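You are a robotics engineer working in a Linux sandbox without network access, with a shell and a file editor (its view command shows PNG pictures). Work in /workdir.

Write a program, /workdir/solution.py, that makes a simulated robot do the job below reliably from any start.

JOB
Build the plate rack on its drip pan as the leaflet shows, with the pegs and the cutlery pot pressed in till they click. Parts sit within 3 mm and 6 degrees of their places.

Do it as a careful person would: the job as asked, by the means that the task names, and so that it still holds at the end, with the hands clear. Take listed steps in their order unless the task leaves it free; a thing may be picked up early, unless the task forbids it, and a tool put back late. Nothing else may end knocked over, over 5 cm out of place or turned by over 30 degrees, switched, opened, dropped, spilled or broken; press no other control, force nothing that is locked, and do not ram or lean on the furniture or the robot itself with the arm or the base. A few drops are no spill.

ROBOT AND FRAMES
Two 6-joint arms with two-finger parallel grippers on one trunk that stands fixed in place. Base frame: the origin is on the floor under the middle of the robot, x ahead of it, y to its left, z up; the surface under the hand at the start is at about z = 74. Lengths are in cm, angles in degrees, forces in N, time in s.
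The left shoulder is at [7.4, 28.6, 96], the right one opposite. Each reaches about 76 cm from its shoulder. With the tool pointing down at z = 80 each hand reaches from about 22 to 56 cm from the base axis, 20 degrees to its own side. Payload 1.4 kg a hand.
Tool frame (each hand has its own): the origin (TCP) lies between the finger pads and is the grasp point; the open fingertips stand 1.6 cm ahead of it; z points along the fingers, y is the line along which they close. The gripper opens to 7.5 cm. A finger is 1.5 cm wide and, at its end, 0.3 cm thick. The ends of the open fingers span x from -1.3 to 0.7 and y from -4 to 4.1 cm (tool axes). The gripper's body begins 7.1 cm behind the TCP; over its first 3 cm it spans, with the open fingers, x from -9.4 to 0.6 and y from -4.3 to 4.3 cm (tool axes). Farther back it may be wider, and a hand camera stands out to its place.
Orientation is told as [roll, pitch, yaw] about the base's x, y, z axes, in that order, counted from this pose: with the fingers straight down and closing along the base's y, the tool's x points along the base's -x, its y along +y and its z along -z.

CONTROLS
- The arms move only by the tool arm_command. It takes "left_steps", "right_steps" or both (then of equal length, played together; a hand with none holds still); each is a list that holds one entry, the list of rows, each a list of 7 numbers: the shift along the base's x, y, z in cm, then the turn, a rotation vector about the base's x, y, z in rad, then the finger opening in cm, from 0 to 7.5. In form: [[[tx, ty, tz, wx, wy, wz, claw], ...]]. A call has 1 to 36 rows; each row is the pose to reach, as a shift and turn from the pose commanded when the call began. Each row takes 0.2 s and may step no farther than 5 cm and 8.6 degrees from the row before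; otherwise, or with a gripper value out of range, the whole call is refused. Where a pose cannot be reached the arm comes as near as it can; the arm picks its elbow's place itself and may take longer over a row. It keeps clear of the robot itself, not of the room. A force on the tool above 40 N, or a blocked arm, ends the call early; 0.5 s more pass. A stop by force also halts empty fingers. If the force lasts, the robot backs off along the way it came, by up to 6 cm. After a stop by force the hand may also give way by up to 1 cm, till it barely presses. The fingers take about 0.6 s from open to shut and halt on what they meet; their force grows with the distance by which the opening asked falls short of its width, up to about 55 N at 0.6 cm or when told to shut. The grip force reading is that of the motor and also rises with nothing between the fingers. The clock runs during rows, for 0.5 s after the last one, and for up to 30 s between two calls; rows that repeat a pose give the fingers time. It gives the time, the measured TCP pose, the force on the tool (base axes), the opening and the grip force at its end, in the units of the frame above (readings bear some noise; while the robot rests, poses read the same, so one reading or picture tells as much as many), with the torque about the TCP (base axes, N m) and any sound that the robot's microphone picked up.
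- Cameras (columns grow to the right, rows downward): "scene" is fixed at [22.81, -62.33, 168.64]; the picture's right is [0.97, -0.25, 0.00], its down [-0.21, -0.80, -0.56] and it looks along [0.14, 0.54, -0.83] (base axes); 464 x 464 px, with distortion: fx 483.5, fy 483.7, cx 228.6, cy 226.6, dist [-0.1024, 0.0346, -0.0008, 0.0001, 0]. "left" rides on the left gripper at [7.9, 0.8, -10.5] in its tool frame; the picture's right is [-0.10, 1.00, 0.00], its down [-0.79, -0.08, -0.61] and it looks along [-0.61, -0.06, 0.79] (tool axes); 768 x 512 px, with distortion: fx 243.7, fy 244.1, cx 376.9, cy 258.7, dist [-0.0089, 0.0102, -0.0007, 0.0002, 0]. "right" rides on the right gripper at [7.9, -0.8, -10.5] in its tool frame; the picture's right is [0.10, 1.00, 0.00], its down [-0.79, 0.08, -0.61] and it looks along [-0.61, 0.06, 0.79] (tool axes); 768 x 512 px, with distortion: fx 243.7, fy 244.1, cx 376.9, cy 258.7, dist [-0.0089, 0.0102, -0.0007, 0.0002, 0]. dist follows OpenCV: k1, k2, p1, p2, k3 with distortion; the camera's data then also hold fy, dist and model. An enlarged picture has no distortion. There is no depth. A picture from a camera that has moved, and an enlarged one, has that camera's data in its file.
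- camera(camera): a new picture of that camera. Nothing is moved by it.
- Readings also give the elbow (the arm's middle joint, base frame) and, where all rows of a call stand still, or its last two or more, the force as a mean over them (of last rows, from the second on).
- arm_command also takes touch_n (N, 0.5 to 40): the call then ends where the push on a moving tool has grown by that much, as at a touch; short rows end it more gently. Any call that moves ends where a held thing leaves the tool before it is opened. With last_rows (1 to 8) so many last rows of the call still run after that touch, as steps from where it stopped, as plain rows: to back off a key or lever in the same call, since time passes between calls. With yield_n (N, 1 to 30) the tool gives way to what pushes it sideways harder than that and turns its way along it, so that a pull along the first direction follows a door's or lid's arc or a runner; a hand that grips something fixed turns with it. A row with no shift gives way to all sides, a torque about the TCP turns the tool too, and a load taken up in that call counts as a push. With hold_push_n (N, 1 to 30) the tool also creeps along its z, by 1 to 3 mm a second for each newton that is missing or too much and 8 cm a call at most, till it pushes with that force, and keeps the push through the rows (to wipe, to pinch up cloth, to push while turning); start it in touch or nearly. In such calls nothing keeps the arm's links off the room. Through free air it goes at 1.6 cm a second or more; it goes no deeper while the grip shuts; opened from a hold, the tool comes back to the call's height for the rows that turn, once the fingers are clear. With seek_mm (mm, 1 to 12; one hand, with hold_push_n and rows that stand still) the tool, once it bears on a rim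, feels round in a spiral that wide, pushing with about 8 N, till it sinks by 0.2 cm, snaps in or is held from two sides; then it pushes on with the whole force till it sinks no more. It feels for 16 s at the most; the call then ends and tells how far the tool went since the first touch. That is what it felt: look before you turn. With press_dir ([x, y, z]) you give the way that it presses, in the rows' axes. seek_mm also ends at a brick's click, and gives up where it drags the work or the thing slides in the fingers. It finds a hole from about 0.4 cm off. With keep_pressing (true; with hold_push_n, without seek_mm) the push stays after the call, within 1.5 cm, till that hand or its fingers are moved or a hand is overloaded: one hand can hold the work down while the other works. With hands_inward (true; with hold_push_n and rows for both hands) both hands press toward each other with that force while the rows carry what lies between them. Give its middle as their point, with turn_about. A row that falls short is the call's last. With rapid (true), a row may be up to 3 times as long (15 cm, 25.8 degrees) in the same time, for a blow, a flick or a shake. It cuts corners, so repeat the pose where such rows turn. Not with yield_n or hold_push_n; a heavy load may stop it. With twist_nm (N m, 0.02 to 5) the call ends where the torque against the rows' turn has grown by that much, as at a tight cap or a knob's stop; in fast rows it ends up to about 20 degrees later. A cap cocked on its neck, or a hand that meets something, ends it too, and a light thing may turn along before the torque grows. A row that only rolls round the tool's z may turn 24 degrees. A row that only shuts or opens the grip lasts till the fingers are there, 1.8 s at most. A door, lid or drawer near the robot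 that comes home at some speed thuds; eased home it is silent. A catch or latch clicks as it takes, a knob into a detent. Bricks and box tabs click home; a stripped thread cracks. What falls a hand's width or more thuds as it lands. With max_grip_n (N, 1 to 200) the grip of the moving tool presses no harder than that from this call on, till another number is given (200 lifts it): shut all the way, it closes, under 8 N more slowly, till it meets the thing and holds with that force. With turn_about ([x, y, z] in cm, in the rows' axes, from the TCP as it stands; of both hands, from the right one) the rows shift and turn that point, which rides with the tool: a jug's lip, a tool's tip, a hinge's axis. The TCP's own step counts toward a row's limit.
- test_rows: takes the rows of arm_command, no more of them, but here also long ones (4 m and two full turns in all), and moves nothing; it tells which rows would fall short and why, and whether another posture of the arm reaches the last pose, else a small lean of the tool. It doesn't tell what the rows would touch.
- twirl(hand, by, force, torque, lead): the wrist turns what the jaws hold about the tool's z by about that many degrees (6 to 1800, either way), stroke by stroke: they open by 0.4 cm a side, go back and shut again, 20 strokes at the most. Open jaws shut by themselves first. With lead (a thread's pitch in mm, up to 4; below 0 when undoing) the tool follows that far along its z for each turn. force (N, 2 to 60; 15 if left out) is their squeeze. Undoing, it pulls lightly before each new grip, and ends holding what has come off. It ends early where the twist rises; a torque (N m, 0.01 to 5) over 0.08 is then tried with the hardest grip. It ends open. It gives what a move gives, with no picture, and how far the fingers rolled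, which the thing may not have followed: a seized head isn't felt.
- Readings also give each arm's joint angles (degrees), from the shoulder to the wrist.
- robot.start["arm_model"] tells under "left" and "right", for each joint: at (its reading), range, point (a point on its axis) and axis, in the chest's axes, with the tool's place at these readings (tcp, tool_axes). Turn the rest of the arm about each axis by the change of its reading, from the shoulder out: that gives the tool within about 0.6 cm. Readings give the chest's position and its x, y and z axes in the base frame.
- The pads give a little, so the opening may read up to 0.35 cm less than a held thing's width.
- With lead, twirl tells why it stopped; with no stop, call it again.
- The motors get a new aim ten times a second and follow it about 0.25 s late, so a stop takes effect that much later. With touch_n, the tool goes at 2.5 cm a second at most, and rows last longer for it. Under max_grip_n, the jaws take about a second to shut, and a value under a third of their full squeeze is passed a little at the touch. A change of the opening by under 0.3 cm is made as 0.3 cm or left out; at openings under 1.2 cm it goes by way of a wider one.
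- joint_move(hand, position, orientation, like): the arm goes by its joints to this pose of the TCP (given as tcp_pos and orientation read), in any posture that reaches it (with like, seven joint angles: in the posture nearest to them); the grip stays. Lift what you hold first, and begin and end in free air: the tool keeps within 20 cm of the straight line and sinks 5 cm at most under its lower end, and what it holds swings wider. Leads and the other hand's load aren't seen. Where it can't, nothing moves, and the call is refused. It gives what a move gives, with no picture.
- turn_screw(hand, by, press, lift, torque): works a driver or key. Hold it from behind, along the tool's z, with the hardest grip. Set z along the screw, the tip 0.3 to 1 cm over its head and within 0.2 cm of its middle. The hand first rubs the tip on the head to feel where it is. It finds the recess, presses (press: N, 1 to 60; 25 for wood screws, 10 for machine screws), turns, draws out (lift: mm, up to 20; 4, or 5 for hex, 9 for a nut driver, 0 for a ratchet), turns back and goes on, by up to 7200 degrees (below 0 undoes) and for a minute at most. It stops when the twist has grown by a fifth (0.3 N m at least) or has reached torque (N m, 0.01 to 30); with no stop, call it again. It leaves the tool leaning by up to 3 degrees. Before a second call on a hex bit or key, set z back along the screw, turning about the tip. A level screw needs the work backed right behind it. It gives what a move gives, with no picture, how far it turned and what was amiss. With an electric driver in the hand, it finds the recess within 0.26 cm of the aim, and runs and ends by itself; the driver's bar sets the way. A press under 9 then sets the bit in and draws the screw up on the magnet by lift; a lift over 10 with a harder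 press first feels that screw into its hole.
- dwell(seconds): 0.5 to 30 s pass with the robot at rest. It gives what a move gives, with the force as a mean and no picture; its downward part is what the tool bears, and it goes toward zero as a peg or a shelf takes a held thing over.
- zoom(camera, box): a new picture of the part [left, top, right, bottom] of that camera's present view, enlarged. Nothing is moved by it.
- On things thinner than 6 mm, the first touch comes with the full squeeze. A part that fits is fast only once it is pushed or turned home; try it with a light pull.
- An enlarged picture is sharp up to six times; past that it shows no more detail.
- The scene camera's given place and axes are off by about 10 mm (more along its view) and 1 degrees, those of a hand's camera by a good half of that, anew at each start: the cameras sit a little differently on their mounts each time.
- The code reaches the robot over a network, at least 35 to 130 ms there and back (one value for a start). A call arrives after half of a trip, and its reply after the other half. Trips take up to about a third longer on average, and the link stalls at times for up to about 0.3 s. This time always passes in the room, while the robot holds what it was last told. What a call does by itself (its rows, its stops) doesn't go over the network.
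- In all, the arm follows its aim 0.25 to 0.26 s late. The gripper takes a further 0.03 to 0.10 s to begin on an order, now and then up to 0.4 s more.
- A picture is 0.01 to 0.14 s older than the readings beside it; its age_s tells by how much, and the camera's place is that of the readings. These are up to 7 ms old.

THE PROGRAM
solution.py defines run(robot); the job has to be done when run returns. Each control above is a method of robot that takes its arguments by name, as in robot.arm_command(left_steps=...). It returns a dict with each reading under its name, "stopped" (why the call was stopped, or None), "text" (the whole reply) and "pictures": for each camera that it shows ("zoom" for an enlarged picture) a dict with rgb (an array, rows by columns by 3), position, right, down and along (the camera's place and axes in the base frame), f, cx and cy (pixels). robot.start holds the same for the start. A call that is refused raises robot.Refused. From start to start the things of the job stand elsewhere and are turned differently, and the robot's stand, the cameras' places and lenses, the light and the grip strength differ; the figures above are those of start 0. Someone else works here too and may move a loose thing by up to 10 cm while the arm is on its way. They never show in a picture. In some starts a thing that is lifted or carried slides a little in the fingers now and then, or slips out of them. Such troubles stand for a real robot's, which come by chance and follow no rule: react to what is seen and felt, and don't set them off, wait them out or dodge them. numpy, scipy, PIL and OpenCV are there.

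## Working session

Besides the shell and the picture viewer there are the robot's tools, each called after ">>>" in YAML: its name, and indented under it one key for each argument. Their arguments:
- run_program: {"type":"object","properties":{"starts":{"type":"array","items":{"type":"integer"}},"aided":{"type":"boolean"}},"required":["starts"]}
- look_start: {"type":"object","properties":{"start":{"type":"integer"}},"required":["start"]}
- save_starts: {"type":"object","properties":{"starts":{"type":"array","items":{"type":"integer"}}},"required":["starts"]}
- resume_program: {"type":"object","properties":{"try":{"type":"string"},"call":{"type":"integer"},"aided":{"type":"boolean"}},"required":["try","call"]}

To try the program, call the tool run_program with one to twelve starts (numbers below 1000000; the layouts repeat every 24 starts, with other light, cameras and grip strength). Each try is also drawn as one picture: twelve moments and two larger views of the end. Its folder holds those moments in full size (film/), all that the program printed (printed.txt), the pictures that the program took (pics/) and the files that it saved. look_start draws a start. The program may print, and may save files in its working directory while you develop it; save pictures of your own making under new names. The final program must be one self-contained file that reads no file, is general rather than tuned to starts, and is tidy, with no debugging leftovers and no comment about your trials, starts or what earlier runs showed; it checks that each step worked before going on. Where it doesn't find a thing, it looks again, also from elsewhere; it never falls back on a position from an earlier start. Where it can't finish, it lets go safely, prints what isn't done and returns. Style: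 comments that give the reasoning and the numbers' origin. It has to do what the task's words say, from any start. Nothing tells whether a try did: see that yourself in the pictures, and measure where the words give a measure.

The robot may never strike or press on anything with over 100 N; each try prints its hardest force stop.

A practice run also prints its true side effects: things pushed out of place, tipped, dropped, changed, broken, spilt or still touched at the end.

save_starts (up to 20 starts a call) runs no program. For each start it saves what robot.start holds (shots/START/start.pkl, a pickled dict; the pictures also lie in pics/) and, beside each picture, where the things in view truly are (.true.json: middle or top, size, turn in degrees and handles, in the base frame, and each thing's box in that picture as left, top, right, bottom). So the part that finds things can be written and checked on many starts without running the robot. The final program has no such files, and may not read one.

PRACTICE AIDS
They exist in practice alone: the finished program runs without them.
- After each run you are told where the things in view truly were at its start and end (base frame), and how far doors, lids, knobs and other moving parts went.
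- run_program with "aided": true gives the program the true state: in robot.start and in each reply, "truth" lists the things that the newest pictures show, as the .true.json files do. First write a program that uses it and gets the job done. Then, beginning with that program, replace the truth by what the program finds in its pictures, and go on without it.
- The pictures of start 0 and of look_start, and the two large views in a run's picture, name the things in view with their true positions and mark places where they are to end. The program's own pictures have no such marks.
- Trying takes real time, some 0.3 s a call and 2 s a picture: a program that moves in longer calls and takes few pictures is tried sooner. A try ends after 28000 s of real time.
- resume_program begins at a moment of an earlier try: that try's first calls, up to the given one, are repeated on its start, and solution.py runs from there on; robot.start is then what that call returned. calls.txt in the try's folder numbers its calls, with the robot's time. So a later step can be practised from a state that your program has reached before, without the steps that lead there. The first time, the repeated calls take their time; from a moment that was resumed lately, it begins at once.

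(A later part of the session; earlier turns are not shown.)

```bash
cd /workdir && wc -l src/* dev/*.py && cat src/a_*.py src/b_*.py src/c_*.py
```

```text
   104 src/a_geom.py
    87 src/b_kin.py
   221 src/c_shapes.py
   172 src/d_view.py
   188 src/e_world.py
   195 src/f_arm.py
    88 src/g_plan.py
   127 src/h_grasp.py
   171 src/i_find.py
   247 src/j_job.py
   362 src/k_rack.py
     7 dev/build.py
    21 dev/calls.py
    17 dev/crop.py
    20 dev/dbg.py
    59 dev/exp_build1.py
    49 dev/exp_press1.py
    30 dev/exp_step.py
    16 dev/exp_survey.py
    44 dev/harness.py
   119 dev/hooks.py
    53 dev/layouts.py
    13 dev/lib.py
    18 dev/mont.py
    34 dev/passes.py
    21 dev/relook.py
    29 dev/resurvey.py
    29 dev/scan.py
    10 dev/surv.py
    16 dev/t_find.py
  2567 total
import itertools
import math

import cv2
import numpy as np
from scipy import ndimage
from scipy.linalg import block_diag
from scipy.sparse.csgraph import dijkstra
from scipy.spatial.distance import cdist
from scipy.spatial.transform import Rotation

# ---------------------------------------------------------------------------------------------
# Poses are 4 x 4 matrices (cm). A step is a shift and a rotation vector (rad), six numbers.
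# ---------------------------------------------------------------------------------------------

UP = np.array([0.0, 0.0, 1.0])
FINGERS_DOWN = np.diag([-1.0, 1.0, -1.0])  # the tool's axes at orientation [0, 0, 0]


def pose(position=(0, 0, 0), rotation=None):
    out = np.eye(4)
    out[:3, 3] = position
    if rotation is not None:
        out[:3, :3] = rotation
    return out


def turn(vector):
    return cv2.Rodrigues(np.array(vector, float))[0]


def yawed(degrees):
    return turn([0, 0, math.radians(degrees)])


def yaw_of(vector):
    return math.degrees(math.atan2(vector[1], vector[0]))


def wrap(degrees, period=360):
    return (degrees + period / 2) % period - period / 2


def norm(vector):
    return np.linalg.norm(vector, axis=-1)


def unit(vector):
    return vector / (norm(vector)[..., None] + 1e-12)


def angle_between(a, b):
    return math.degrees(math.atan2(norm(np.cross(a, b)), np.dot(a, b)))


def inv(frame):
    return pose(-frame[:3, :3].T @ frame[:3, 3], frame[:3, :3].T)


def apply(frame, points):
    return np.asarray(points, float) @ frame[:3, :3].T + frame[:3, 3]


def raised(frame, height):
    return pose(height * UP) @ frame


def nudged(frame, step):
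    """The frame shifted and turned about its own origin, in its parent's axes."""
    return pose(frame[:3, 3] + step[:3], turn(step[3:]) @ frame[:3, :3])


def gap(frame, start):
    """The step that nudged() needs to get from start to frame."""
    return np.r_[frame[:3, 3] - start[:3, 3], Rotation.from_matrix(frame[:3, :3] @ start[:3, :3].T).as_rotvec()]


def aligned(frame, axis, direction):
    """The frame turned the shortest way till its axis number `axis` has this direction."""
    pivot = unit(np.cross(frame[:3, axis], direction))
    return nudged(frame, np.r_[0, 0, 0, pivot * math.radians(angle_between(frame[:3, axis], direction))])


def carried(lever):
    """The matrix that takes a small step of a rigid body at one point to the point `lever` away."""
    out = np.eye(6)
    out[:3, 3:] = np.cross(np.eye(3), lever).T
    return out


def in_axes(frame):
    """The matrix that takes a step from the frame's axes to its parent's."""
    return block_diag(frame[:3, :3], frame[:3, :3])


def spread(shift, degrees):
    """Covariance of a step from its standard deviations, one for all axes or one for each."""
    return np.diag(np.r_[np.broadcast_to(shift, 3), np.radians(np.broadcast_to(degrees, 3))] ** 2)


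def tool_pose(position, heading, lean):
    """Fingers closing level, the camera looking toward `heading`, and the fingers swung from
    straight down toward that heading by `lean` (degrees)."""
    return pose(position, yawed(heading) @ turn([0, -math.radians(lean), 0]) @ FINGERS_DOWN)


# ---------------------------------------------------------------------------------------------
# Arm kinematics
# ---------------------------------------------------------------------------------------------

class Linkage:
    """One arm in closed form, sized from robot.start["arm_model"]. Its methods also take stacks.

    Joint vectors (rad) are alike for both arms: azimuth, shoulder, elbow, wrist pitch, wrist
    swing and roll, the last two being zero with the camera on the robot's side of the hand."""

    def __init__(self, model, chest):
        point = np.array(model["point"]) + chest
        axis = np.array(model["axis"])
        tcp, tool_z = np.array(model["tcp"]) + chest, -axis[6] * np.sign(axis[6][2])
        self.base = np.r_[point[0][:2], point[1][2]]
        self.offset = norm(point[1] - self.base)
        self.upper, self.fore = norm(point[3] - point[1]), norm(point[4] - point[3])
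        wrist = point[5] + axis[5] * ((point[4] - point[5]) @ axis[5])
        self.neck = norm(wrist - point[4])
        self.length = (tcp - wrist) @ tool_z
        self.crank = norm(tcp - wrist - self.length * tool_z)
        self.kink = math.radians(model["at"][3] - angle_between(point[3] - point[1], point[4] - point[3]))
        self.limits = np.radians(np.delete(model["range"], 2, axis=0))
        self.limits[0] = np.sort(self.limits[0] * axis[0][2])
        self.limits[2, 0] = max(self.limits[2, 0], self.kink + 0.15)  # a straight elbow is no use
        self.limits[4] -= math.pi / 2

    def chain(self, q):
        """The tool's pose, and a point on and the direction of each joint's axis."""
        q = np.moveaxis(q, -1, 0)[..., None]
        out = np.cos(q[0]) * [1, 0, 0] + np.sin(q[0]) * [0, 1, 0]
        side = np.cos(q[0]) * [0, 1, 0] - np.sin(q[0]) * [1, 0, 0]

        def along(angle):
            return out * np.sin(angle) + UP * np.cos(angle)

        shoulder = self.base + self.offset * out
        elbow = shoulder + self.upper * along(q[1])
        pitch = elbow + self.fore * along(q[1] + q[2] - self.kink)
        neck, hinge = along(q[1] + q[2] + q[3]), along(q[1] + q[2] + q[3] - math.pi / 2)
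        wrist = pitch + self.neck * neck
        z = neck * np.cos(q[4]) + side * np.sin(q[4])
        unrolled = side * np.cos(q[4]) - neck * np.sin(q[4])
        x = -hinge * np.cos(q[5]) + unrolled * np.sin(q[5])
        y = unrolled * np.cos(q[5]) + hinge * np.sin(q[5])
        tool = np.tile(np.eye(4), z.shape[:-1] + (1, 1))
        tool[..., :3, :] = np.stack([x, y, z, wrist + self.length * z + self.crank * x], -1)
        return (tool, np.stack([self.base + 0 * z, shoulder, elbow, pitch, wrist, wrist], -2),
                np.stack([UP + 0 * z, side, side, side, hinge, z], -2))

    def joints(self, tool):
        """The joint vector with the elbow up that gives this pose; the elbow is straight if none does."""
        x, y, z, tcp = np.moveaxis(tool[..., :3, :], -1, 0)
        wrist = tcp - self.length * z - self.crank * x - self.base
        out = unit(wrist * [1, 1, 0])
        neck = np.arctan2((z * out).sum(-1), z[..., 2]) % math.tau
        swing = np.arcsin(np.clip(out[..., 0] * z[..., 1] - out[..., 1] * z[..., 0], -1, 1))
        far = norm(wrist[..., :2]) - self.offset - self.neck * np.sin(neck)
        high = wrist[..., 2] - self.neck * np.cos(neck)
        bend = np.arccos(np.clip((far ** 2 + high ** 2 - self.upper ** 2 - self.fore ** 2)
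                                 / (2 * self.upper * self.fore), -1, 1))
        shoulder = np.arctan2(far, high) - np.arctan2(self.fore * np.sin(bend), self.upper + self.fore * np.cos(bend))
        hinge = UP * np.sin(neck)[..., None] - out * np.cos(neck)[..., None]
        roll = np.arctan2((y * hinge).sum(-1), -(x * hinge).sum(-1))
        elbow = bend + self.kink
        return np.stack([np.arctan2(out[..., 1], out[..., 0]), shoulder, elbow, neck - shoulder - elbow, swing, roll], -1)

    def slack(self, q):
        """Degrees to the nearest joint limit."""
        return np.degrees(np.minimum(q - self.limits[:, 0], self.limits[:, 1] - q).min(-1))

    def jacobian(self, q):
        """The tool's step for a turn of each joint."""
        tool, points, axes = self.chain(q)
        return np.c_[np.cross(axes, tool[:3, 3] - points), axes].T

    def weight_torques(self, q):
        """N m on each joint, from rough masses (kg): only their run over the postures matters."""
        tool, points, axes = self.chain(q)
        roll_axis = points[..., 5, :] + 5.5 * tool[..., :3, 2]
        loads = [(1.0, points[..., 1:3, :].mean(-2), 1), (0.5, points[..., 2, :], 1),
                 (0.7, points[..., 2:4, :].mean(-2), 2), (0.35, points[..., 3, :], 2), (0.5, points[..., 4, :], 3),
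                 (0.95, roll_axis + 0.6 * tool[..., :3, 0], 5)]
        return sum((np.cross(at[..., None, :] - points, -0.0981 * mass * UP) * axes).sum(-1) * (np.arange(6) <= last)
                   for mass, at, last in loads)


# ---------------------------------------------------------------------------------------------
# The kit. Sizes (cm) are measured on enlarged hand-camera pictures. A part's frame has z up as
# the part sits in the rack, x along its length, and its origin in the face that it rests on.
# ---------------------------------------------------------------------------------------------

TABLE_Z = 74.0
BOARD = np.array([25.9, 31.9, 0.8])      # the board that the pegs stand on
PAN_HALF, PAN_RIM, PAN_FLOOR, PAN_CORNER = np.array([15.77, 11.08]), 1.37, 0.4, 1.6
LUG_HEIGHT = 0.55                        # three lugs in each corner take a foot's end: middles, half sizes
LUGS = [((10.46, 7.55), (0.15, 1.0)), ((13.54, 7.55), (0.15, 1.0)), ((12.0, 9.82), (1.0, 0.15))]
FOOT = np.array([18.9, 2.32, 2.2])
PIN_X, PIN_RADIUS, PIN_HEIGHT = (-6.8, 0.0, 6.8), 0.4, 1.5
RAIL = np.array([28.0, 2.8, 1.78])
PIN_HOLE_X, PEG_HOLE_X, HOLE_RADIUS, POT_HOLE_RADIUS = 12.0, (-7.5, -2.5, 2.5, 7.5), 0.48, 0.8
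PEG_RADIUS, CAP_RADIUS, CAP_HEIGHT, TENON_RADIUS, TENON = 0.65, 0.83, 1.1, 0.4, 1.2
CHAMFER = 0.15                           # on the ends of pins and tenons
PEG_HEIGHT = {"long peg": 10.5, "short peg": 6.4}
POT_RADIUS, POT_HEIGHT, POT_WALL, STUB_RADIUS = 2.9, 8.4, 0.2, 0.73
COLLAR_RADIUS, COLLAR_TOP = 0.99, 2.12
RING_AT, RING_RADIUS, RING_TOP = (0.0, -10.0), 2.3, 2.2
STAND_SLOTS = ([("long peg", (x, y)) for y in (12.5, 6.25) for x in (-9, -3, 3, 9)]
               + [("short peg", (x, 0)) for x in (-9, -3, 3)])


def stroke(points, outward, shade=0, mark=0, spacing=0.4):
    """Outline rows along a run of points: point, tangent, outward direction, shade and mark.

    shade is +1 where the inside is darker, -1 where it is lighter and 0 where that is open.
    mark is 1 on the features that tell a part from its neighbours and from shadows."""
    points = np.asarray(points, float)
    run = np.r_[0, np.cumsum(norm(np.diff(points, axis=0)))]
    count = max(2, round(run[-1] / spacing))
    at = (np.arange(count) + 0.5) * run[-1] / count
    piece = np.searchsorted(run, at) - 1
    tangent = unit(np.diff(points, axis=0))[piece]
    outward = np.cross(tangent, UP) if outward is None else np.tile(outward, (count, 1))
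    return np.c_[points[piece] + tangent * (at - run[piece])[:, None], tangent, outward, np.tile([shade, mark], (count, 1))]


def circle(x, y, z, radius, shade=0, mark=1):
    angle = np.linspace(0, math.tau, max(14, int(radius * 16)), endpoint=False)
    outward = np.c_[np.cos(angle), np.sin(angle), 0 * angle]
    return np.c_[[x, y, z] + radius * outward, np.cross(UP, outward), outward, np.tile([shade, mark], (len(angle), 1))]


def moved_rows(frame, rows):
    return np.c_[apply(frame, rows[:, :3]), rows[:, 3:6] @ frame[:3, :3].T, rows[:, 6:9] @ frame[:3, :3].T, rows[:, 9:]]


class Shape:
    """Boxes (middle, size), upright rods (x, y, bottom, top, radius) and lines that show on them."""

    def __init__(self, boxes=(), rods=(), lines=(), plain=()):
        self.boxes, self.rods, self.lines, self.plain = list(boxes), list(rods), list(lines), list(plain)
        solids = [(*middle, *np.divide(size, 2), 0) for middle, size in self.boxes + self.plain]
        solids += [(x, y, (low + high) / 2, r, r, (high - low) / 2, 1) for x, y, low, high, r in self.rods]
        solids = np.reshape(solids, (-1, 7))
        self.middles, self.halves, self.round = solids[:, :3], solids[:, 3:6], solids[:, 6] > 0
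        self.low, self.high = (self.middles - self.halves).min(0), (self.middles + self.halves).max(0)

    def bearing(self, other, x, y, z):
        """This shape with another one, made of rods and lines, standing on it."""
        rods = [np.add(rod, (x, y, z, z, 0)) for rod in other.rods]
        lines = [moved_rows(pose((x, y, z)), rows) for rows in other.lines]
        return Shape(self.boxes, self.rods + rods, self.lines + lines, self.plain)

    def outline(self, eye):
        """The rows of all edges that face the eye."""
        rows = list(self.lines)
        for middle, half in zip(self.middles[:len(self.boxes)], self.halves):
            for axis, a, b in ((0, 1, 2), (1, 2, 0), (2, 0, 1)):
                for sa, sb in itertools.product((-1, 1), repeat=2):
                    if half[axis] > 0.5 and (sa * (eye - middle)[a] > half[a] or sb * (eye - middle)[b] > half[b]):
                        corner, run = np.zeros(3), np.zeros(3)
                        corner[[a, b]], run[axis] = (sa, sb), half[axis] - 0.1
                        rows.append(stroke([middle + corner * half - run, middle + corner * half + run], corner))
        for x, y, low, high, radius in self.rods:
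            toward = math.atan2(eye[1] - y, eye[0] - x)
            aside = math.acos(radius / max(radius, math.hypot(eye[0] - x, eye[1] - y)))
            for angle in (toward - aside, toward + aside) if high - low > 0.5 else ():
                outward = np.array([math.cos(angle), math.sin(angle), 0])
                ends = [[x, y, low + 0.15], [x, y, high - 0.15]] + radius * outward
                rows.append(stroke(ends, outward, mark=high - low < 2, spacing=min(0.4, (high - low) / 6)))
        return np.vstack(rows)

    def hides(self, points, eye, shrink=0.06):
        """Which of the points lie behind one of the solids, shrunk a little, as seen from the eye."""
        start, ray, half = points[:, None] - self.middles, (eye - points)[:, None] + 1e-9, self.halves - shrink
        near, far = (-half - start) / ray, (half - start) / ray
        enter, leave = np.minimum(near, far).max(-1), np.maximum(near, far).min(-1)
        closest = -(start * ray)[..., :2].sum(-1) / (ray ** 2)[..., :2].sum(-1)
        closest = np.clip(closest, np.maximum(enter, 0), leave)
        through = ~self.round | (norm((start + closest[..., None] * ray)[..., :2]) < half[:, 0])
        return ((enter < leave) & (leave > 0) & (enter < 1) & through).any(1)

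    def distance(self, points):
        off = np.abs(points[:, None] - self.middles)
        off[:, self.round, :2] = norm(off[:, self.round, :2])[..., None] * [1, 0]
        off -= self.halves
        return (norm(np.maximum(off, 0)) + np.minimum(off.max(-1), 0)).min(-1)

    def balls(self):
        """Rows of x, y, z and radius along each solid's longest axis, as thick as the solid."""
        rows = []
        for middle, half in zip(self.middles, self.halves):
            radius = np.sort(half)[1]
            run = np.eye(3)[half.argmax()] * (half.max() - 0.6 * radius)
            count = int(2 * half.max() / max(radius, 0.6)) + 1 if half.min() > 0.2 else 0
            rows.append(np.linspace((*(middle - run), radius), (*(middle + run), radius), count))
        return np.vstack(rows)


class Balls:
    """A solid made of balls, given as rows of x, y, z and radius."""

    def __init__(self, rows):
        self.middles, self.radii = rows[:, :3], rows[:, 3]
        self.low, self.high = self.middles.min(0), self.middles.max(0)

    def hides(self, points, eye):
        ray = unit(eye - points)
        along = (self.middles @ ray.T).T - (points * ray).sum(1, keepdims=True)
        return ((along > 0) & (cdist(points, self.middles, "sqeuclidean") - along ** 2 < self.radii ** 2)).any(1)

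    def distance(self, points):
        return (cdist(points, self.middles) - self.radii).min(1)


def block(size):
    return (0, 0, size[2] / 2), size


def pan_shape():
    angle = np.linspace(0, math.tau, 32, endpoint=False) + math.pi / 32
    way = np.c_[np.cos(angle), np.sin(angle)]
    rim = np.c_[(PAN_HALF - PAN_CORNER) * np.sign(way) + PAN_CORNER * way, np.full(32, PAN_RIM)]
    walls = [block([*2 * PAN_HALF, PAN_FLOOR])]
    for sign in (-1, 1):
        walls.append(((sign * (PAN_HALF[0] - 0.3), 0, 0.65), (0.5, 2 * PAN_HALF[1] - 1, 1.3)))
        walls.append(((0, sign * (PAN_HALF[1] - 0.3), 0.65), (2 * PAN_HALF[0] - 1, 0.5, 1.3)))
    ring = np.array([(1, 1), (-1, 1), (-1, -1), (1, -1), (1, 1)])
    lugs = [stroke(np.c_[corner * middle + ring * half, [PAN_FLOOR + LUG_HEIGHT] * 5], None, shade=-1, spacing=0.5)
            for corner in ring[:4] for middle, half in LUGS]
    return Shape(lines=[stroke(np.r_[rim, rim[:1]], None, shade=-1, mark=1), *lugs], plain=walls)


def rail_shape(last_radius):
    holes = [(x, HOLE_RADIUS) for x in (-PIN_HOLE_X, PIN_HOLE_X) + PEG_HOLE_X[:3]] + [(PEG_HOLE_X[3], last_radius)]
    return Shape([block(RAIL)], lines=[circle(x, 0, RAIL[2], radius, shade=1) for x, radius in holes])


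def peg_shape(height, cap):
    rods = [(0, 0, -TENON, 0, TENON_RADIUS), (0, 0, 0, height - cap, PEG_RADIUS)]
    lines = [circle(0, 0, -TENON + CHAMFER, TENON_RADIUS), circle(0, 0, 0, PEG_RADIUS)]
    if cap:
        rods.append((0, 0, height - cap, height, CAP_RADIUS))
        lines.append(circle(0, 0, height - cap, CAP_RADIUS))
    return Shape(rods=rods, lines=lines + [circle(0, 0, height, CAP_RADIUS if cap else PEG_RADIUS)])


def pot_shape():
    bevel = 0.33
    return Shape(rods=[(0, 0, -TENON, 0, STUB_RADIUS), (0, 0, 0, bevel, POT_RADIUS - POT_WALL), (0, 0, bevel, POT_HEIGHT, POT_RADIUS)],
                 lines=[circle(0, 0, -TENON + 0.08, STUB_RADIUS), circle(0, 0, 0, STUB_RADIUS),
                        circle(0, 0, 0, POT_RADIUS - POT_WALL, mark=0), circle(0, 0, bevel, POT_RADIUS, mark=0),
                        circle(0, 0, POT_HEIGHT, POT_RADIUS, mark=0), circle(0, 0, POT_HEIGHT, POT_RADIUS - POT_WALL, shade=1)])


def stand_shape(slots):
    """The peg board with its collars, the pot's ring, and pegs in the given slots."""
    shape = Shape([block(BOARD)],
                  [(x, y, BOARD[2], COLLAR_TOP, COLLAR_RADIUS) for _, (x, y) in STAND_SLOTS]
                  + [(*RING_AT, BOARD[2], RING_TOP, RING_RADIUS)],
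                  [circle(x, y, z, radius, shade) for _, (x, y) in STAND_SLOTS for z, radius, shade in (
                      (BOARD[2], COLLAR_RADIUS, 1), (COLLAR_TOP, COLLAR_RADIUS, 0), (COLLAR_TOP, HOLE_RADIUS, 1))]
                  + [circle(*RING_AT, RING_TOP, RING_RADIUS)])
    for kind, (x, y) in slots:
        shape = shape.bearing(SHAPES[kind], x, y, COLLAR_TOP)
    return shape


SHAPES = {
    "pan": pan_shape(),
    "foot": Shape([block(FOOT)], [(x, 0, FOOT[2], FOOT[2] + PIN_HEIGHT - CHAMFER, PIN_RADIUS) for x in PIN_X],
                  [circle(x, 0, FOOT[2] + z, PIN_RADIUS) for x in PIN_X for z in (0, PIN_HEIGHT - CHAMFER)]),
    "plain rail": rail_shape(HOLE_RADIUS),
    "green rail": rail_shape(POT_HOLE_RADIUS),
    "long peg": peg_shape(PEG_HEIGHT["long peg"], 0),
    "short peg": peg_shape(PEG_HEIGHT["short peg"], CAP_HEIGHT),
    "pot": pot_shape(),
}
SHAPES["stand"] = stand_shape(STAND_SLOTS)

# A finger's silhouette as the hand camera sees it (tool axes, y from the finger's inner face):
# down the back edge, across the tip and up the outer front edge.
FINGER = np.array([(-3.1, 0, -2.1), (-0.64, 0, 1.21), (0.6, 0, 1.21), (0.6, 0.25, 1.21), (0.6, 0.47, 0),
                   (0.6, 0.75, -1.5), (0.6, 1.59, -3.5)])


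def finger_outline(opening):
    sides = [(FINGER + [0, opening / 2, 0]) * [1, sign, 1] for sign in (-1, 1)]
    return np.vstack([stroke(side[part], np.multiply(outward, [1, sign, 1]), shade=1, mark=1, spacing=0.2)
                      for side, sign in zip(sides, (-1, 1))
                      for part, outward in ((slice(0, 3), (0, -1, 0)), (slice(2, 4), (0, 0, 1)), (slice(3, 7), (0, 1, 0)))])


def hand_balls(opening):
    """The hand as rows of x, y, z and radius in the tool's frame. A finger is a wedge that widens
    toward -x; behind the palm come the motor, the camera's bracket and the camera."""
    finger = np.vstack([
        np.linspace((0.45, 0.15, 1.4, 0.2), (0.2, 0.4, -1.5, 0.4), 5),
        np.linspace((0.0, 0.6, -2.6, 0.6), (-0.6, 1.25, -5.8, 1.25), 3),
        np.linspace((-0.4, 0.15, 1.4, 0.2), (-3.0, 0.4, -1.5, 0.45), 6),
        np.linspace((-4.0, 0.6, -2.8, 0.65), (-8.4, 1.2, -6.0, 1.25), 4),
        [(-1.4, 0.4, -1.4, 0.45), (-2.0, 0.8, -3.4, 0.8), (-3.6, 1.25, -5.6, 1.25)]]) + [0, opening / 2, 0, 0]
    palm = [(x, y, -8.0, 1.35) for x in (-8.4, -5.8, -3.2, -0.7) for y in (-3.2, -1.1, 1.1, 3.2)]
    return np.vstack([finger, finger * [1, -1, 1, 1], palm,
                      np.linspace((-4.4, 0, -11.5, 3.1), (-4.4, 0, -17.5, 3.3), 3),
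                      np.linspace((0.0, 0, -11.5, 1.1), (6.0, 0, -11.5, 1.1), 4), [(8.5, 0, -11.3, 2.4)]])
```

```bash
cd /workdir && cat src/d_*.py src/e_*.py
```

```text
# ---------------------------------------------------------------------------------------------
# Pictures, and fitting outlines to their edges
# ---------------------------------------------------------------------------------------------

EDGE_BINS = 8          # directions that edges are sorted into
EDGE_WORTH = 40        # the errors along an outline are alike, so it counts as this many points at most
DICE = np.random.default_rng(0)


def camera_pose(picture):
    axes = np.column_stack([picture["right"], picture["down"], picture["along"]])
    return pose(picture["position"], Rotation.from_matrix(axes).as_matrix())


def edge_bins(normals):
    return np.round(np.arctan2(normals[:, 1], normals[:, 0]) * EDGE_BINS / math.pi).astype(int) % EDGE_BINS


class Fit:
    """How a part lies in a picture: the step from where it was expected, that step's covariance,
    how well each outline point met an edge (0 to 1), and which of the points are marks."""

    def __init__(self, step, cov, met, marked):
        self.step, self.cov, self.met, self.marked = step, cov, met, marked
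        self.support, self.score = met.mean(), met @ (1 + marked)
        self.marks = met[marked].mean() if marked.sum() > 8 else self.support


class View:
    """An enlarged (hence undistorted) picture and the pose `eye` of the camera that took it."""

    def __init__(self, picture, eye):
        self.rgb, self.eye = np.ascontiguousarray(picture["rgb"], np.uint8), eye
        self.f, self.centre = float(picture["f"]), np.array([picture["cx"], picture["cy"]], float) - 0.33
        self.size = np.array(self.rgb.shape[1::-1])
        # Hue counts more than lightness, because shadows draw edges in lightness alone.
        lab = cv2.cvtColor(self.rgb.astype(np.float32) / 255, cv2.COLOR_RGB2Lab) * np.float32([1, 1.5, 1.5])
        self.lab = cv2.GaussianBlur(lab, (0, 0), 0.9)
        grain = max(0.1, float(np.median(norm(self.lab[::4, 2::4] - self.lab[::4, :-2:4]))) / 2)
        self.faint = 2.5 * grain + 0.3  # the contrast at which an edge counts half
        self.covered = np.zeros(self.rgb.shape[:2], np.uint8)
        self.maps, self.arm, self.q = {}, None, None

    def pixels(self, local):
        """Where points given in the camera's frame show."""
        return self.centre + self.f * local[..., :2] / np.maximum(local[..., 2:], 0.1)

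    def project(self, points):
        return self.pixels(apply(inv(self.eye), points))

    def on_level(self, pixels, z):
        """The points at height z that show at these pixels."""
        flat = (np.asarray(pixels, float) - self.centre) / self.f
        ray = np.concatenate([flat, np.ones_like(flat[..., :1])], -1) @ self.eye[:3, :3].T
        return self.eye[:3, 3] + ray * ((z - self.eye[2, 3]) / np.minimum(ray[..., 2:], -1e-3))

    def cover_gripper(self, mount, opening, margin):
        """Mask the fingers and the palm; mount is the camera's pose in the tool's frame."""
        finger = np.r_[FINGER, [(0.6, 2.7, -6.3), (0.6, 0, -6.3), (-7, 0, -4.3)]] + [0, opening / 2, 0]
        palm = [(0.8, y, z) for y in (-5, 5) for z in (-5.3, -9)]
        self.covered[:] = 0
        for part in (finger, finger * [1, -1, 1], palm):
            corners = apply(inv(mount), part)
            corners = np.concatenate([corners + [dx, dy, 0] for dx in (-margin, margin) for dy in (-margin, margin)])
            cv2.fillConvexPoly(self.covered, cv2.convexHull(self.pixels(corners).astype(np.int32)), 1)

    def shows(self, pixels, margin=3):
        inside = ((pixels >= margin) & (pixels < self.size - 1 - margin)).all(-1)
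        at = np.where(inside[..., None], pixels, 0).astype(int)
        return inside & (self.covered[at[..., 1], at[..., 0]] == 0)

    def sample(self, pixels, image):
        flat = pixels.reshape(len(pixels), -1, 2).astype(np.float32)
        values = cv2.remap(image, flat, None, cv2.INTER_LINEAR, borderMode=cv2.BORDER_REPLICATE)
        return values.reshape(pixels.shape[:-1] + values.shape[2:])

    def lay_out(self, rows, frame):
        """For outline rows of a part at this pose: their pixels, outward normals, pixels per cm,
        and the pixels' shift with a step of the part."""
        seen = inv(self.eye) @ frame
        local = apply(seen, rows[:, :3])
        at, depth = self.pixels(local), np.maximum(local[:, 2:], 0.1)
        normal = unit(self.pixels(local + 0.01 * rows[:, 3:6] @ seen[:3, :3].T) - at)[:, ::-1] * [1, -1]
        outward = self.pixels(local + 0.01 * rows[:, 6:9] @ seen[:3, :3].T) - at
        normal *= np.where((normal * outward).sum(1) < 0, -1, 1)[:, None]
        shift = (self.eye[:3, :2].T - (local[:, :2] / depth)[..., None] * self.eye[:3, 2]) * (self.f / depth)[..., None]
        lever = rows[:, :3] @ frame[:3, :3].T
        return at, normal, self.f / depth[:, 0], np.concatenate([shift, np.cross(lever[:, None], shift)], -1)

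    def edge_maps(self, reach):
        """At half size, for each direction: how good an edge (0 to 255) there is within `reach` pixels."""
        if not self.maps:
            small = cv2.resize(self.lab, None, fx=0.5, fy=0.5, interpolation=cv2.INTER_AREA)
            gx, gy = cv2.Sobel(small, -1, 1, 0, scale=1 / 12), cv2.Sobel(small, -1, 0, 1, scale=1 / 12)
            xx, xy, yy = (gx * gx).sum(2), (gx * gy).sum(2), (gy * gy).sum(2)
            angles = np.arange(EDGE_BINS) * math.pi / EDGE_BINS
            across = np.sqrt(np.abs([c * c * xx + 2 * c * s * xy + s * s * yy
                                     for c, s in zip(np.cos(angles).tolist(), np.sin(angles).tolist())]))
            contrast = np.maximum(0, across - 1.5 * np.roll(across, EDGE_BINS // 2, 0))
            self.maps[0] = np.uint8(255 * contrast / (contrast + self.faint) * (self.covered[::2, ::2] == 0))
        if reach not in self.maps:
            disc = cv2.getStructuringElement(cv2.MORPH_ELLIPSE, (2 * (reach // 3) + 1,) * 2)
            self.maps[reach] = np.array([cv2.GaussianBlur(cv2.dilate(layer, disc), (0, 0), reach / 5)
                                         for layer in self.maps[0]])
        return self.maps[reach]

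    def search(self, rows, frame, prior):
        """The step, drawn from the prior covariance, that lays the outline best on the edges.
        Many are tried on blurred edges, then the best are varied on ever sharper ones."""
        rows = rows[::len(rows) // 160 + 1]
        at, normal, _, shift = self.lay_out(rows, frame)
        stiffness, root = np.einsum("nij,nik->jk", shift, shift) / len(rows), np.linalg.cholesky(prior)
        widths = np.sqrt(np.abs(np.linalg.eigvalsh(root.T @ stiffness @ root)))
        if widths.max() < 1.5:
            return np.zeros(6)
        bins = edge_bins(normal)
        reach = next((r for r in (2, 4, 8) if np.maximum(1, 3 * widths / r).prod() < 3000), 16)
        count = int(min(6000, 100 + 2 * np.maximum(1, 3 * widths / reach).prod()))
        steps, weights = 1.3 * DICE.standard_normal((count, 6)) @ root.T, 1 + rows[:, 10]
        steps[0] = 0
        while True:
            maps = self.edge_maps(reach)
            x, y = ((at[:, k] + steps @ shift[:, k].T + 0.5).clip(0, self.size[k] - 1).astype(int) // 2 for k in (0, 1))
            score = maps[bins, y, x] @ weights / (255 * weights.sum())
            score -= 0.002 * (np.linalg.solve(root, steps.T) ** 2).sum(0)
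            best = steps[np.argsort(-score)[:30]]
            if reach == 1:
                return best[0]
            reach //= 2
            near = np.linalg.cholesky(np.linalg.inv(np.linalg.inv(prior) + stiffness / (0.7 * reach) ** 2))
            steps = np.r_[best, np.repeat(best, 30, 0) + DICE.standard_normal((900, 6)) @ near.T]

    def edges_near(self, at, normal, shade, reach):
        """The offsets along the normals and the strengths (0 to 1) of the three best edges near each point."""
        offsets = np.arange(-reach - 2, reach + 3)
        across = at[:, None] + offsets[:, None] * normal[:, None]
        aside = np.array([-1.2, 0, 1.2])[:, None] * (normal[:, ::-1] * [1, -1])[:, None]
        profile = self.sample(across[:, :, None] + aside[:, None], self.lab).mean(2)
        slope = (profile[:, 2:] - profile[:, :-2]) / 2
        contrast = np.where(shade[:, None] == 0, norm(slope), np.maximum(1e-3, slope[..., 0] * shade[:, None]))
        before, middle, after = contrast[:, :-2], contrast[:, 1:-1], contrast[:, 2:]
        peak = middle / (middle + self.faint) * ((middle > before) & (middle >= after) & self.shows(across[:, 2:-2]))
        exact = offsets[2:-2] + 0.5 * (after - before) / np.maximum(2 * middle - before - after, 1e-6)
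        best = np.argsort(-peak, axis=1)[:, :3]
        peak = np.take_along_axis(peak, best, 1)
        return np.take_along_axis(exact, best, 1) * (peak > 0), peak * (peak > 0.3)

    def fit(self, outline, frame, prior):
        """Fit a part that is expected at `frame`; outline(frame) gives its visible rows."""
        rows = outline(frame)
        if len(rows) < 15:
            return None
        step, doubt = self.search(rows, frame, prior), np.linalg.inv(prior)
        for reach in (6, 3):
            rows = outline(nudged(frame, step))
            if len(rows) < 15:
                return None
            at, normal, scale, shift = self.lay_out(rows, nudged(frame, step))
            slope = np.einsum("ni,nij->nj", normal, shift)
            noise = np.hypot(0.5, 0.02 * scale)  # half a pixel, and 0.2 mm for the shapes' bevels
            offsets, strengths = self.edges_near(at, normal, rows[:, 9], round(reach * np.median(noise)) + 1)
            share, start = min(1.0, EDGE_WORTH / len(rows)), step
            for blur in np.geomspace(reach / 2, 1, 5):
                miss = (offsets - (slope @ (step - start))[:, None]) / (blur * noise[:, None])
                weight = strengths ** 2 * np.exp(-0.5 * miss ** 2)
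                weight *= share / (weight.sum(1, keepdims=True) + 0.05)
                scaled = slope / (blur * noise[:, None])
                cov = np.linalg.inv(doubt + scaled.T @ (scaled * weight.sum(1)[:, None]))
                step = step + cov @ (scaled.T @ (weight * miss).sum(1) - doubt @ step)
        return Fit(step, cov, (strengths * np.exp(-0.5 * (miss / 1.5) ** 2)).max(1), rows[:, 10] > 0)


# ---------------------------------------------------------------------------------------------
# What is known: one Kalman filter over both arms' errors and the poses of all things
# ---------------------------------------------------------------------------------------------

FIT_FLOOR = spread(0.02, 0.06)   # what no single fit can be surer than, the shapes being approximate
PILE_FLOOR = spread(0.07, 0.25)  # likewise for parts that lie on each other with play and are fitted as one
GATE = 30                        # chi-square of six numbers that chance passes once in 25,000 times
ENOUGH = 0.33                    # share of an outline that meets edges; wrong places give about 0.2
CLEAR = 0.7                      # a share that no other place will better


class Thing:
    """A part or a fixture. `frame` is in the base frame, or in the tool's while an arm holds it."""

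    def __init__(self, kind, frame=None):
        self.kind, self.shape, self.frame = kind, SHAPES[kind], frame
        self.holder, self.slot, self.last_fit, self.riders = None, None, None, []
        self.origin = self.collar = None  # the pose that it was taken from; a peg's pose in the stand's frame
        self.sought = False               # whether the table was searched for it since it went missing

    def amend(self, step):
        self.frame = nudged(self.frame, step)

    @property
    def pose(self):
        return self.holder.tool @ self.frame if self.holder else self.frame

    def quality(self, fit):
        """How well a fit bears the thing out. The marks of round parts are too faint to ask for."""
        return fit.support if "peg" in self.kind or self.kind == "pot" else min(fit.support, fit.marks)


class World:
    def __init__(self):
        self.cov, self.members = np.zeros((0, 0)), []

    @property
    def things(self):
        return [member for member in self.members if isinstance(member, Thing)]

    def enter(self, member, cov):
        member.slot = np.arange(len(self.cov), len(self.cov) + len(cov))
        self.cov = block_diag(self.cov, cov)
        self.members.append(member)
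        return member

    def forget(self, thing):
        self.members.remove(thing)
        self.cov = np.delete(np.delete(self.cov, thing.slot, 0), thing.slot, 1)
        for member in self.members:
            member.slot = member.slot - 6 * (member.slot > thing.slot[0])
        thing.frame, thing.holder = thing.pose, None

    def state(self):
        return self.cov.copy(), [(member, dict(vars(member))) for member in self.members]

    def revert(self, state):
        self.cov, self.members = state[0].copy(), [member for member, _ in state[1]]
        for member, values in state[1]:
            vars(member).update(values)

    def wide(self, slot, matrix):
        """A matrix that acts on one member's numbers, widened to act on all."""
        out = np.zeros((len(matrix), len(self.cov)))
        out[:, slot] = matrix
        return out

    def remap(self, slot, matrix, added=0):
        """The errors in `slot` become matrix @ (all errors), plus new ones of covariance `added`."""
        rows = matrix @ self.cov
        self.cov[slot], self.cov[:, slot] = rows, rows.T
        self.cov[np.ix_(slot, slot)] = rows @ matrix.T + added

    def loosen(self, things, cov):
        """The things may have moved together; cov is in the axes of the first and about its origin."""
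        first = things[0].frame
        lever = sum(self.wide(thing.slot, (carried(thing.frame[:3, 3] - first[:3, 3]) @ in_axes(first)).T)
                    for thing in things)
        self.cov += lever.T @ cov @ lever

    def learn(self, matrix, prior, step, cov):
        """Take in that matrix @ errors, of covariance `prior` so far, is `step` with covariance `cov`."""
        gain = np.linalg.solve(prior, matrix @ self.cov).T
        self.cov -= gain @ (prior - cov) @ gain.T
        self.cov = (self.cov + self.cov.T) / 2
        change = gain @ step
        for member in self.members:
            member.amend(change[member.slot])

    def slopes(self, thing, point):
        """How the errors make a thing step at this point, in the base's axes."""
        own, arm = carried(point - thing.pose[:3, 3]), thing.holder
        if not arm:
            return self.wide(thing.slot, own)
        return (self.wide(thing.slot, own @ in_axes(arm.tool))
                + self.wide(arm.slot, carried(point - arm.tool[:3, 3]) @ arm.tool_slopes()))

    def assume(self, thing, base, point, step, cov, axes=slice(6)):
        """Take in that the thing lies a step farther from its base than thought, give or take cov."""
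        matrix = (self.slopes(thing, point) - self.slopes(base, point))[axes]
        self.learn(matrix, matrix @ self.cov @ matrix.T + cov, step, 0)

    def spawn(self, thing, base, local, cov):
        """Enter a thing that sits at `local` in the frame of a base, give or take cov."""
        thing.frame = base.frame @ local
        self.enter(thing, cov)
        self.remap(thing.slot, self.wide(base.slot, carried(thing.frame[:3, 3] - base.frame[:3, 3])), cov)
        return thing

    def hand_over(self, thing, arm):
        """From now on the thing rides with this arm's tool, or with none."""
        hand, at = arm or thing.holder, thing.pose
        ride = self.wide(hand.slot, carried(at[:3, 3] - hand.tool[:3, 3]) @ hand.tool_slopes())
        own = self.wide(thing.slot, np.eye(6))
        self.remap(thing.slot, in_axes(hand.tool).T @ (own - ride) if arm else in_axes(hand.tool) @ own + ride)
        thing.holder, thing.frame = arm, inv(hand.tool) @ at if arm else at

    def outline(self, view, thing, riders=()):
        """A function from a pose of the thing to those of its rows, and of its riders', that nothing known hides."""
        eye, group = view.eye[:3, 3], [(member.shape, inv(thing.pose) @ member.pose) for member in (thing, *riders)]
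        others = [(other.shape, inv(other.pose)) for other in self.members if other not in (thing, view.arm, *riders)]

        def visible(frame):
            rows = np.vstack([moved_rows(local, shape.outline(apply(inv(frame @ local), eye))) for shape, local in group])
            ahead = apply(inv(view.eye) @ frame, rows[:, :3])
            rows = rows[view.shows(view.pixels(ahead)) & (ahead[:, 2] > 3) & (norm(ahead) < 65)]
            for solid, back in [(shape, inv(frame @ local)) for shape, local in group] + others:
                rows = rows[~solid.hides(apply(back @ frame, rows[:, :3]), apply(back, eye))]
            return rows
        return visible

    def apparent(self, thing, arm, at):
        """How the errors make a thing at this pose seem to step in the arm's camera."""
        matrix = -self.wide(arm.slot, carried(at[:3, 3] - arm.eye[:3, 3]) @ arm.mount_slopes())
        if thing is None or thing.holder is arm:
            return matrix + (self.wide(thing.slot, in_axes(arm.tool)) if thing else 0)
        return (matrix + self.wide(thing.slot, np.eye(6))
                - self.wide(arm.slot, carried(at[:3, 3] - arm.tool[:3, 3]) @ arm.tool_slopes()))

    def see_fingers(self, view):
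        """The fingers tell how the camera sits on its mount."""
        arm = view.arm
        rows, matrix = finger_outline(arm.width), self.apparent(None, arm, arm.tool)
        prior = matrix @ self.cov @ matrix.T + spread(0.05, 0.5)
        fit = view.fit(lambda frame: rows, arm.tool, prior)
        if fit.support > 0.6:
            self.learn(matrix, prior, fit.step, fit.cov)
        return fit.support > 0.6

    def see(self, thing, view, astray=None, riders=()):
        """Fit a thing, with any riders as one, in the view and learn from it. `astray` is the covariance, in
        the thing's axes, of a move that it may have made unseen; that is only believed if it fits clearly better."""
        view.eye, at = view.arm.eye, thing.pose
        matrix, outline = self.apparent(thing, view.arm, at), self.outline(view, thing, riders)
        prior = matrix @ self.cov @ matrix.T + (PILE_FLOOR if riders else FIT_FLOOR)
        fit = view.fit(outline, at, prior)
        if fit and astray is not None and thing.quality(fit) < CLEAR:
            wider = prior + in_axes(at) @ astray @ in_axes(at).T
            other = view.fit(outline, at, wider)
            if other and other.score > 1.15 * fit.score and thing.quality(other) > ENOUGH:
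                self.loosen([thing, *thing.riders], astray)
                fit, prior = other, wider
        thing.last_fit = fit
        if not fit or thing.quality(fit) < ENOUGH or fit.step @ np.linalg.solve(prior, fit.step) > GATE:
            return False
        # A long step is taken along slopes that only hold for short ones, so less is learnt from it.
        bent = spread(0.04 * norm(fit.step[:3]), 0.04 * math.degrees(norm(fit.step[3:])))
        self.learn(matrix, prior + bent, fit.step, fit.cov + 2 * bent)
        return True

    def swap_if_better(self, thing, view, lookalikes):
        """Put a thing that was just seen at one of the poses that look much the same (given in its own
        frame), if its marks show clearly better there. Tells whether they do."""
        outline, loose = self.outline(view, thing, thing.riders), spread(0.25, 1)
        fits = [(view.fit(outline, frame, loose), frame) for frame in thing.frame @ np.array([pose(), *lookalikes])]
        now = fits[0][0]
        better = [(fit, frame) for fit, frame in fits
                  if now and fit and fit.marks > now.marks + 0.08 and fit.support > now.support - 0.03 and fit.score > 0.9 * now.score]
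        if better:
            fit, frame = max(better, key=lambda pair: pair[0].marks)
            move = nudged(frame, fit.step) @ inv(thing.frame)
            for member in (thing, *thing.riders):
                self.remap(member.slot, self.slopes(member, (move @ member.frame)[:3, 3]))
                member.frame = move @ member.frame
            self.loosen([thing, *thing.riders], loose)
        return bool(better)
```

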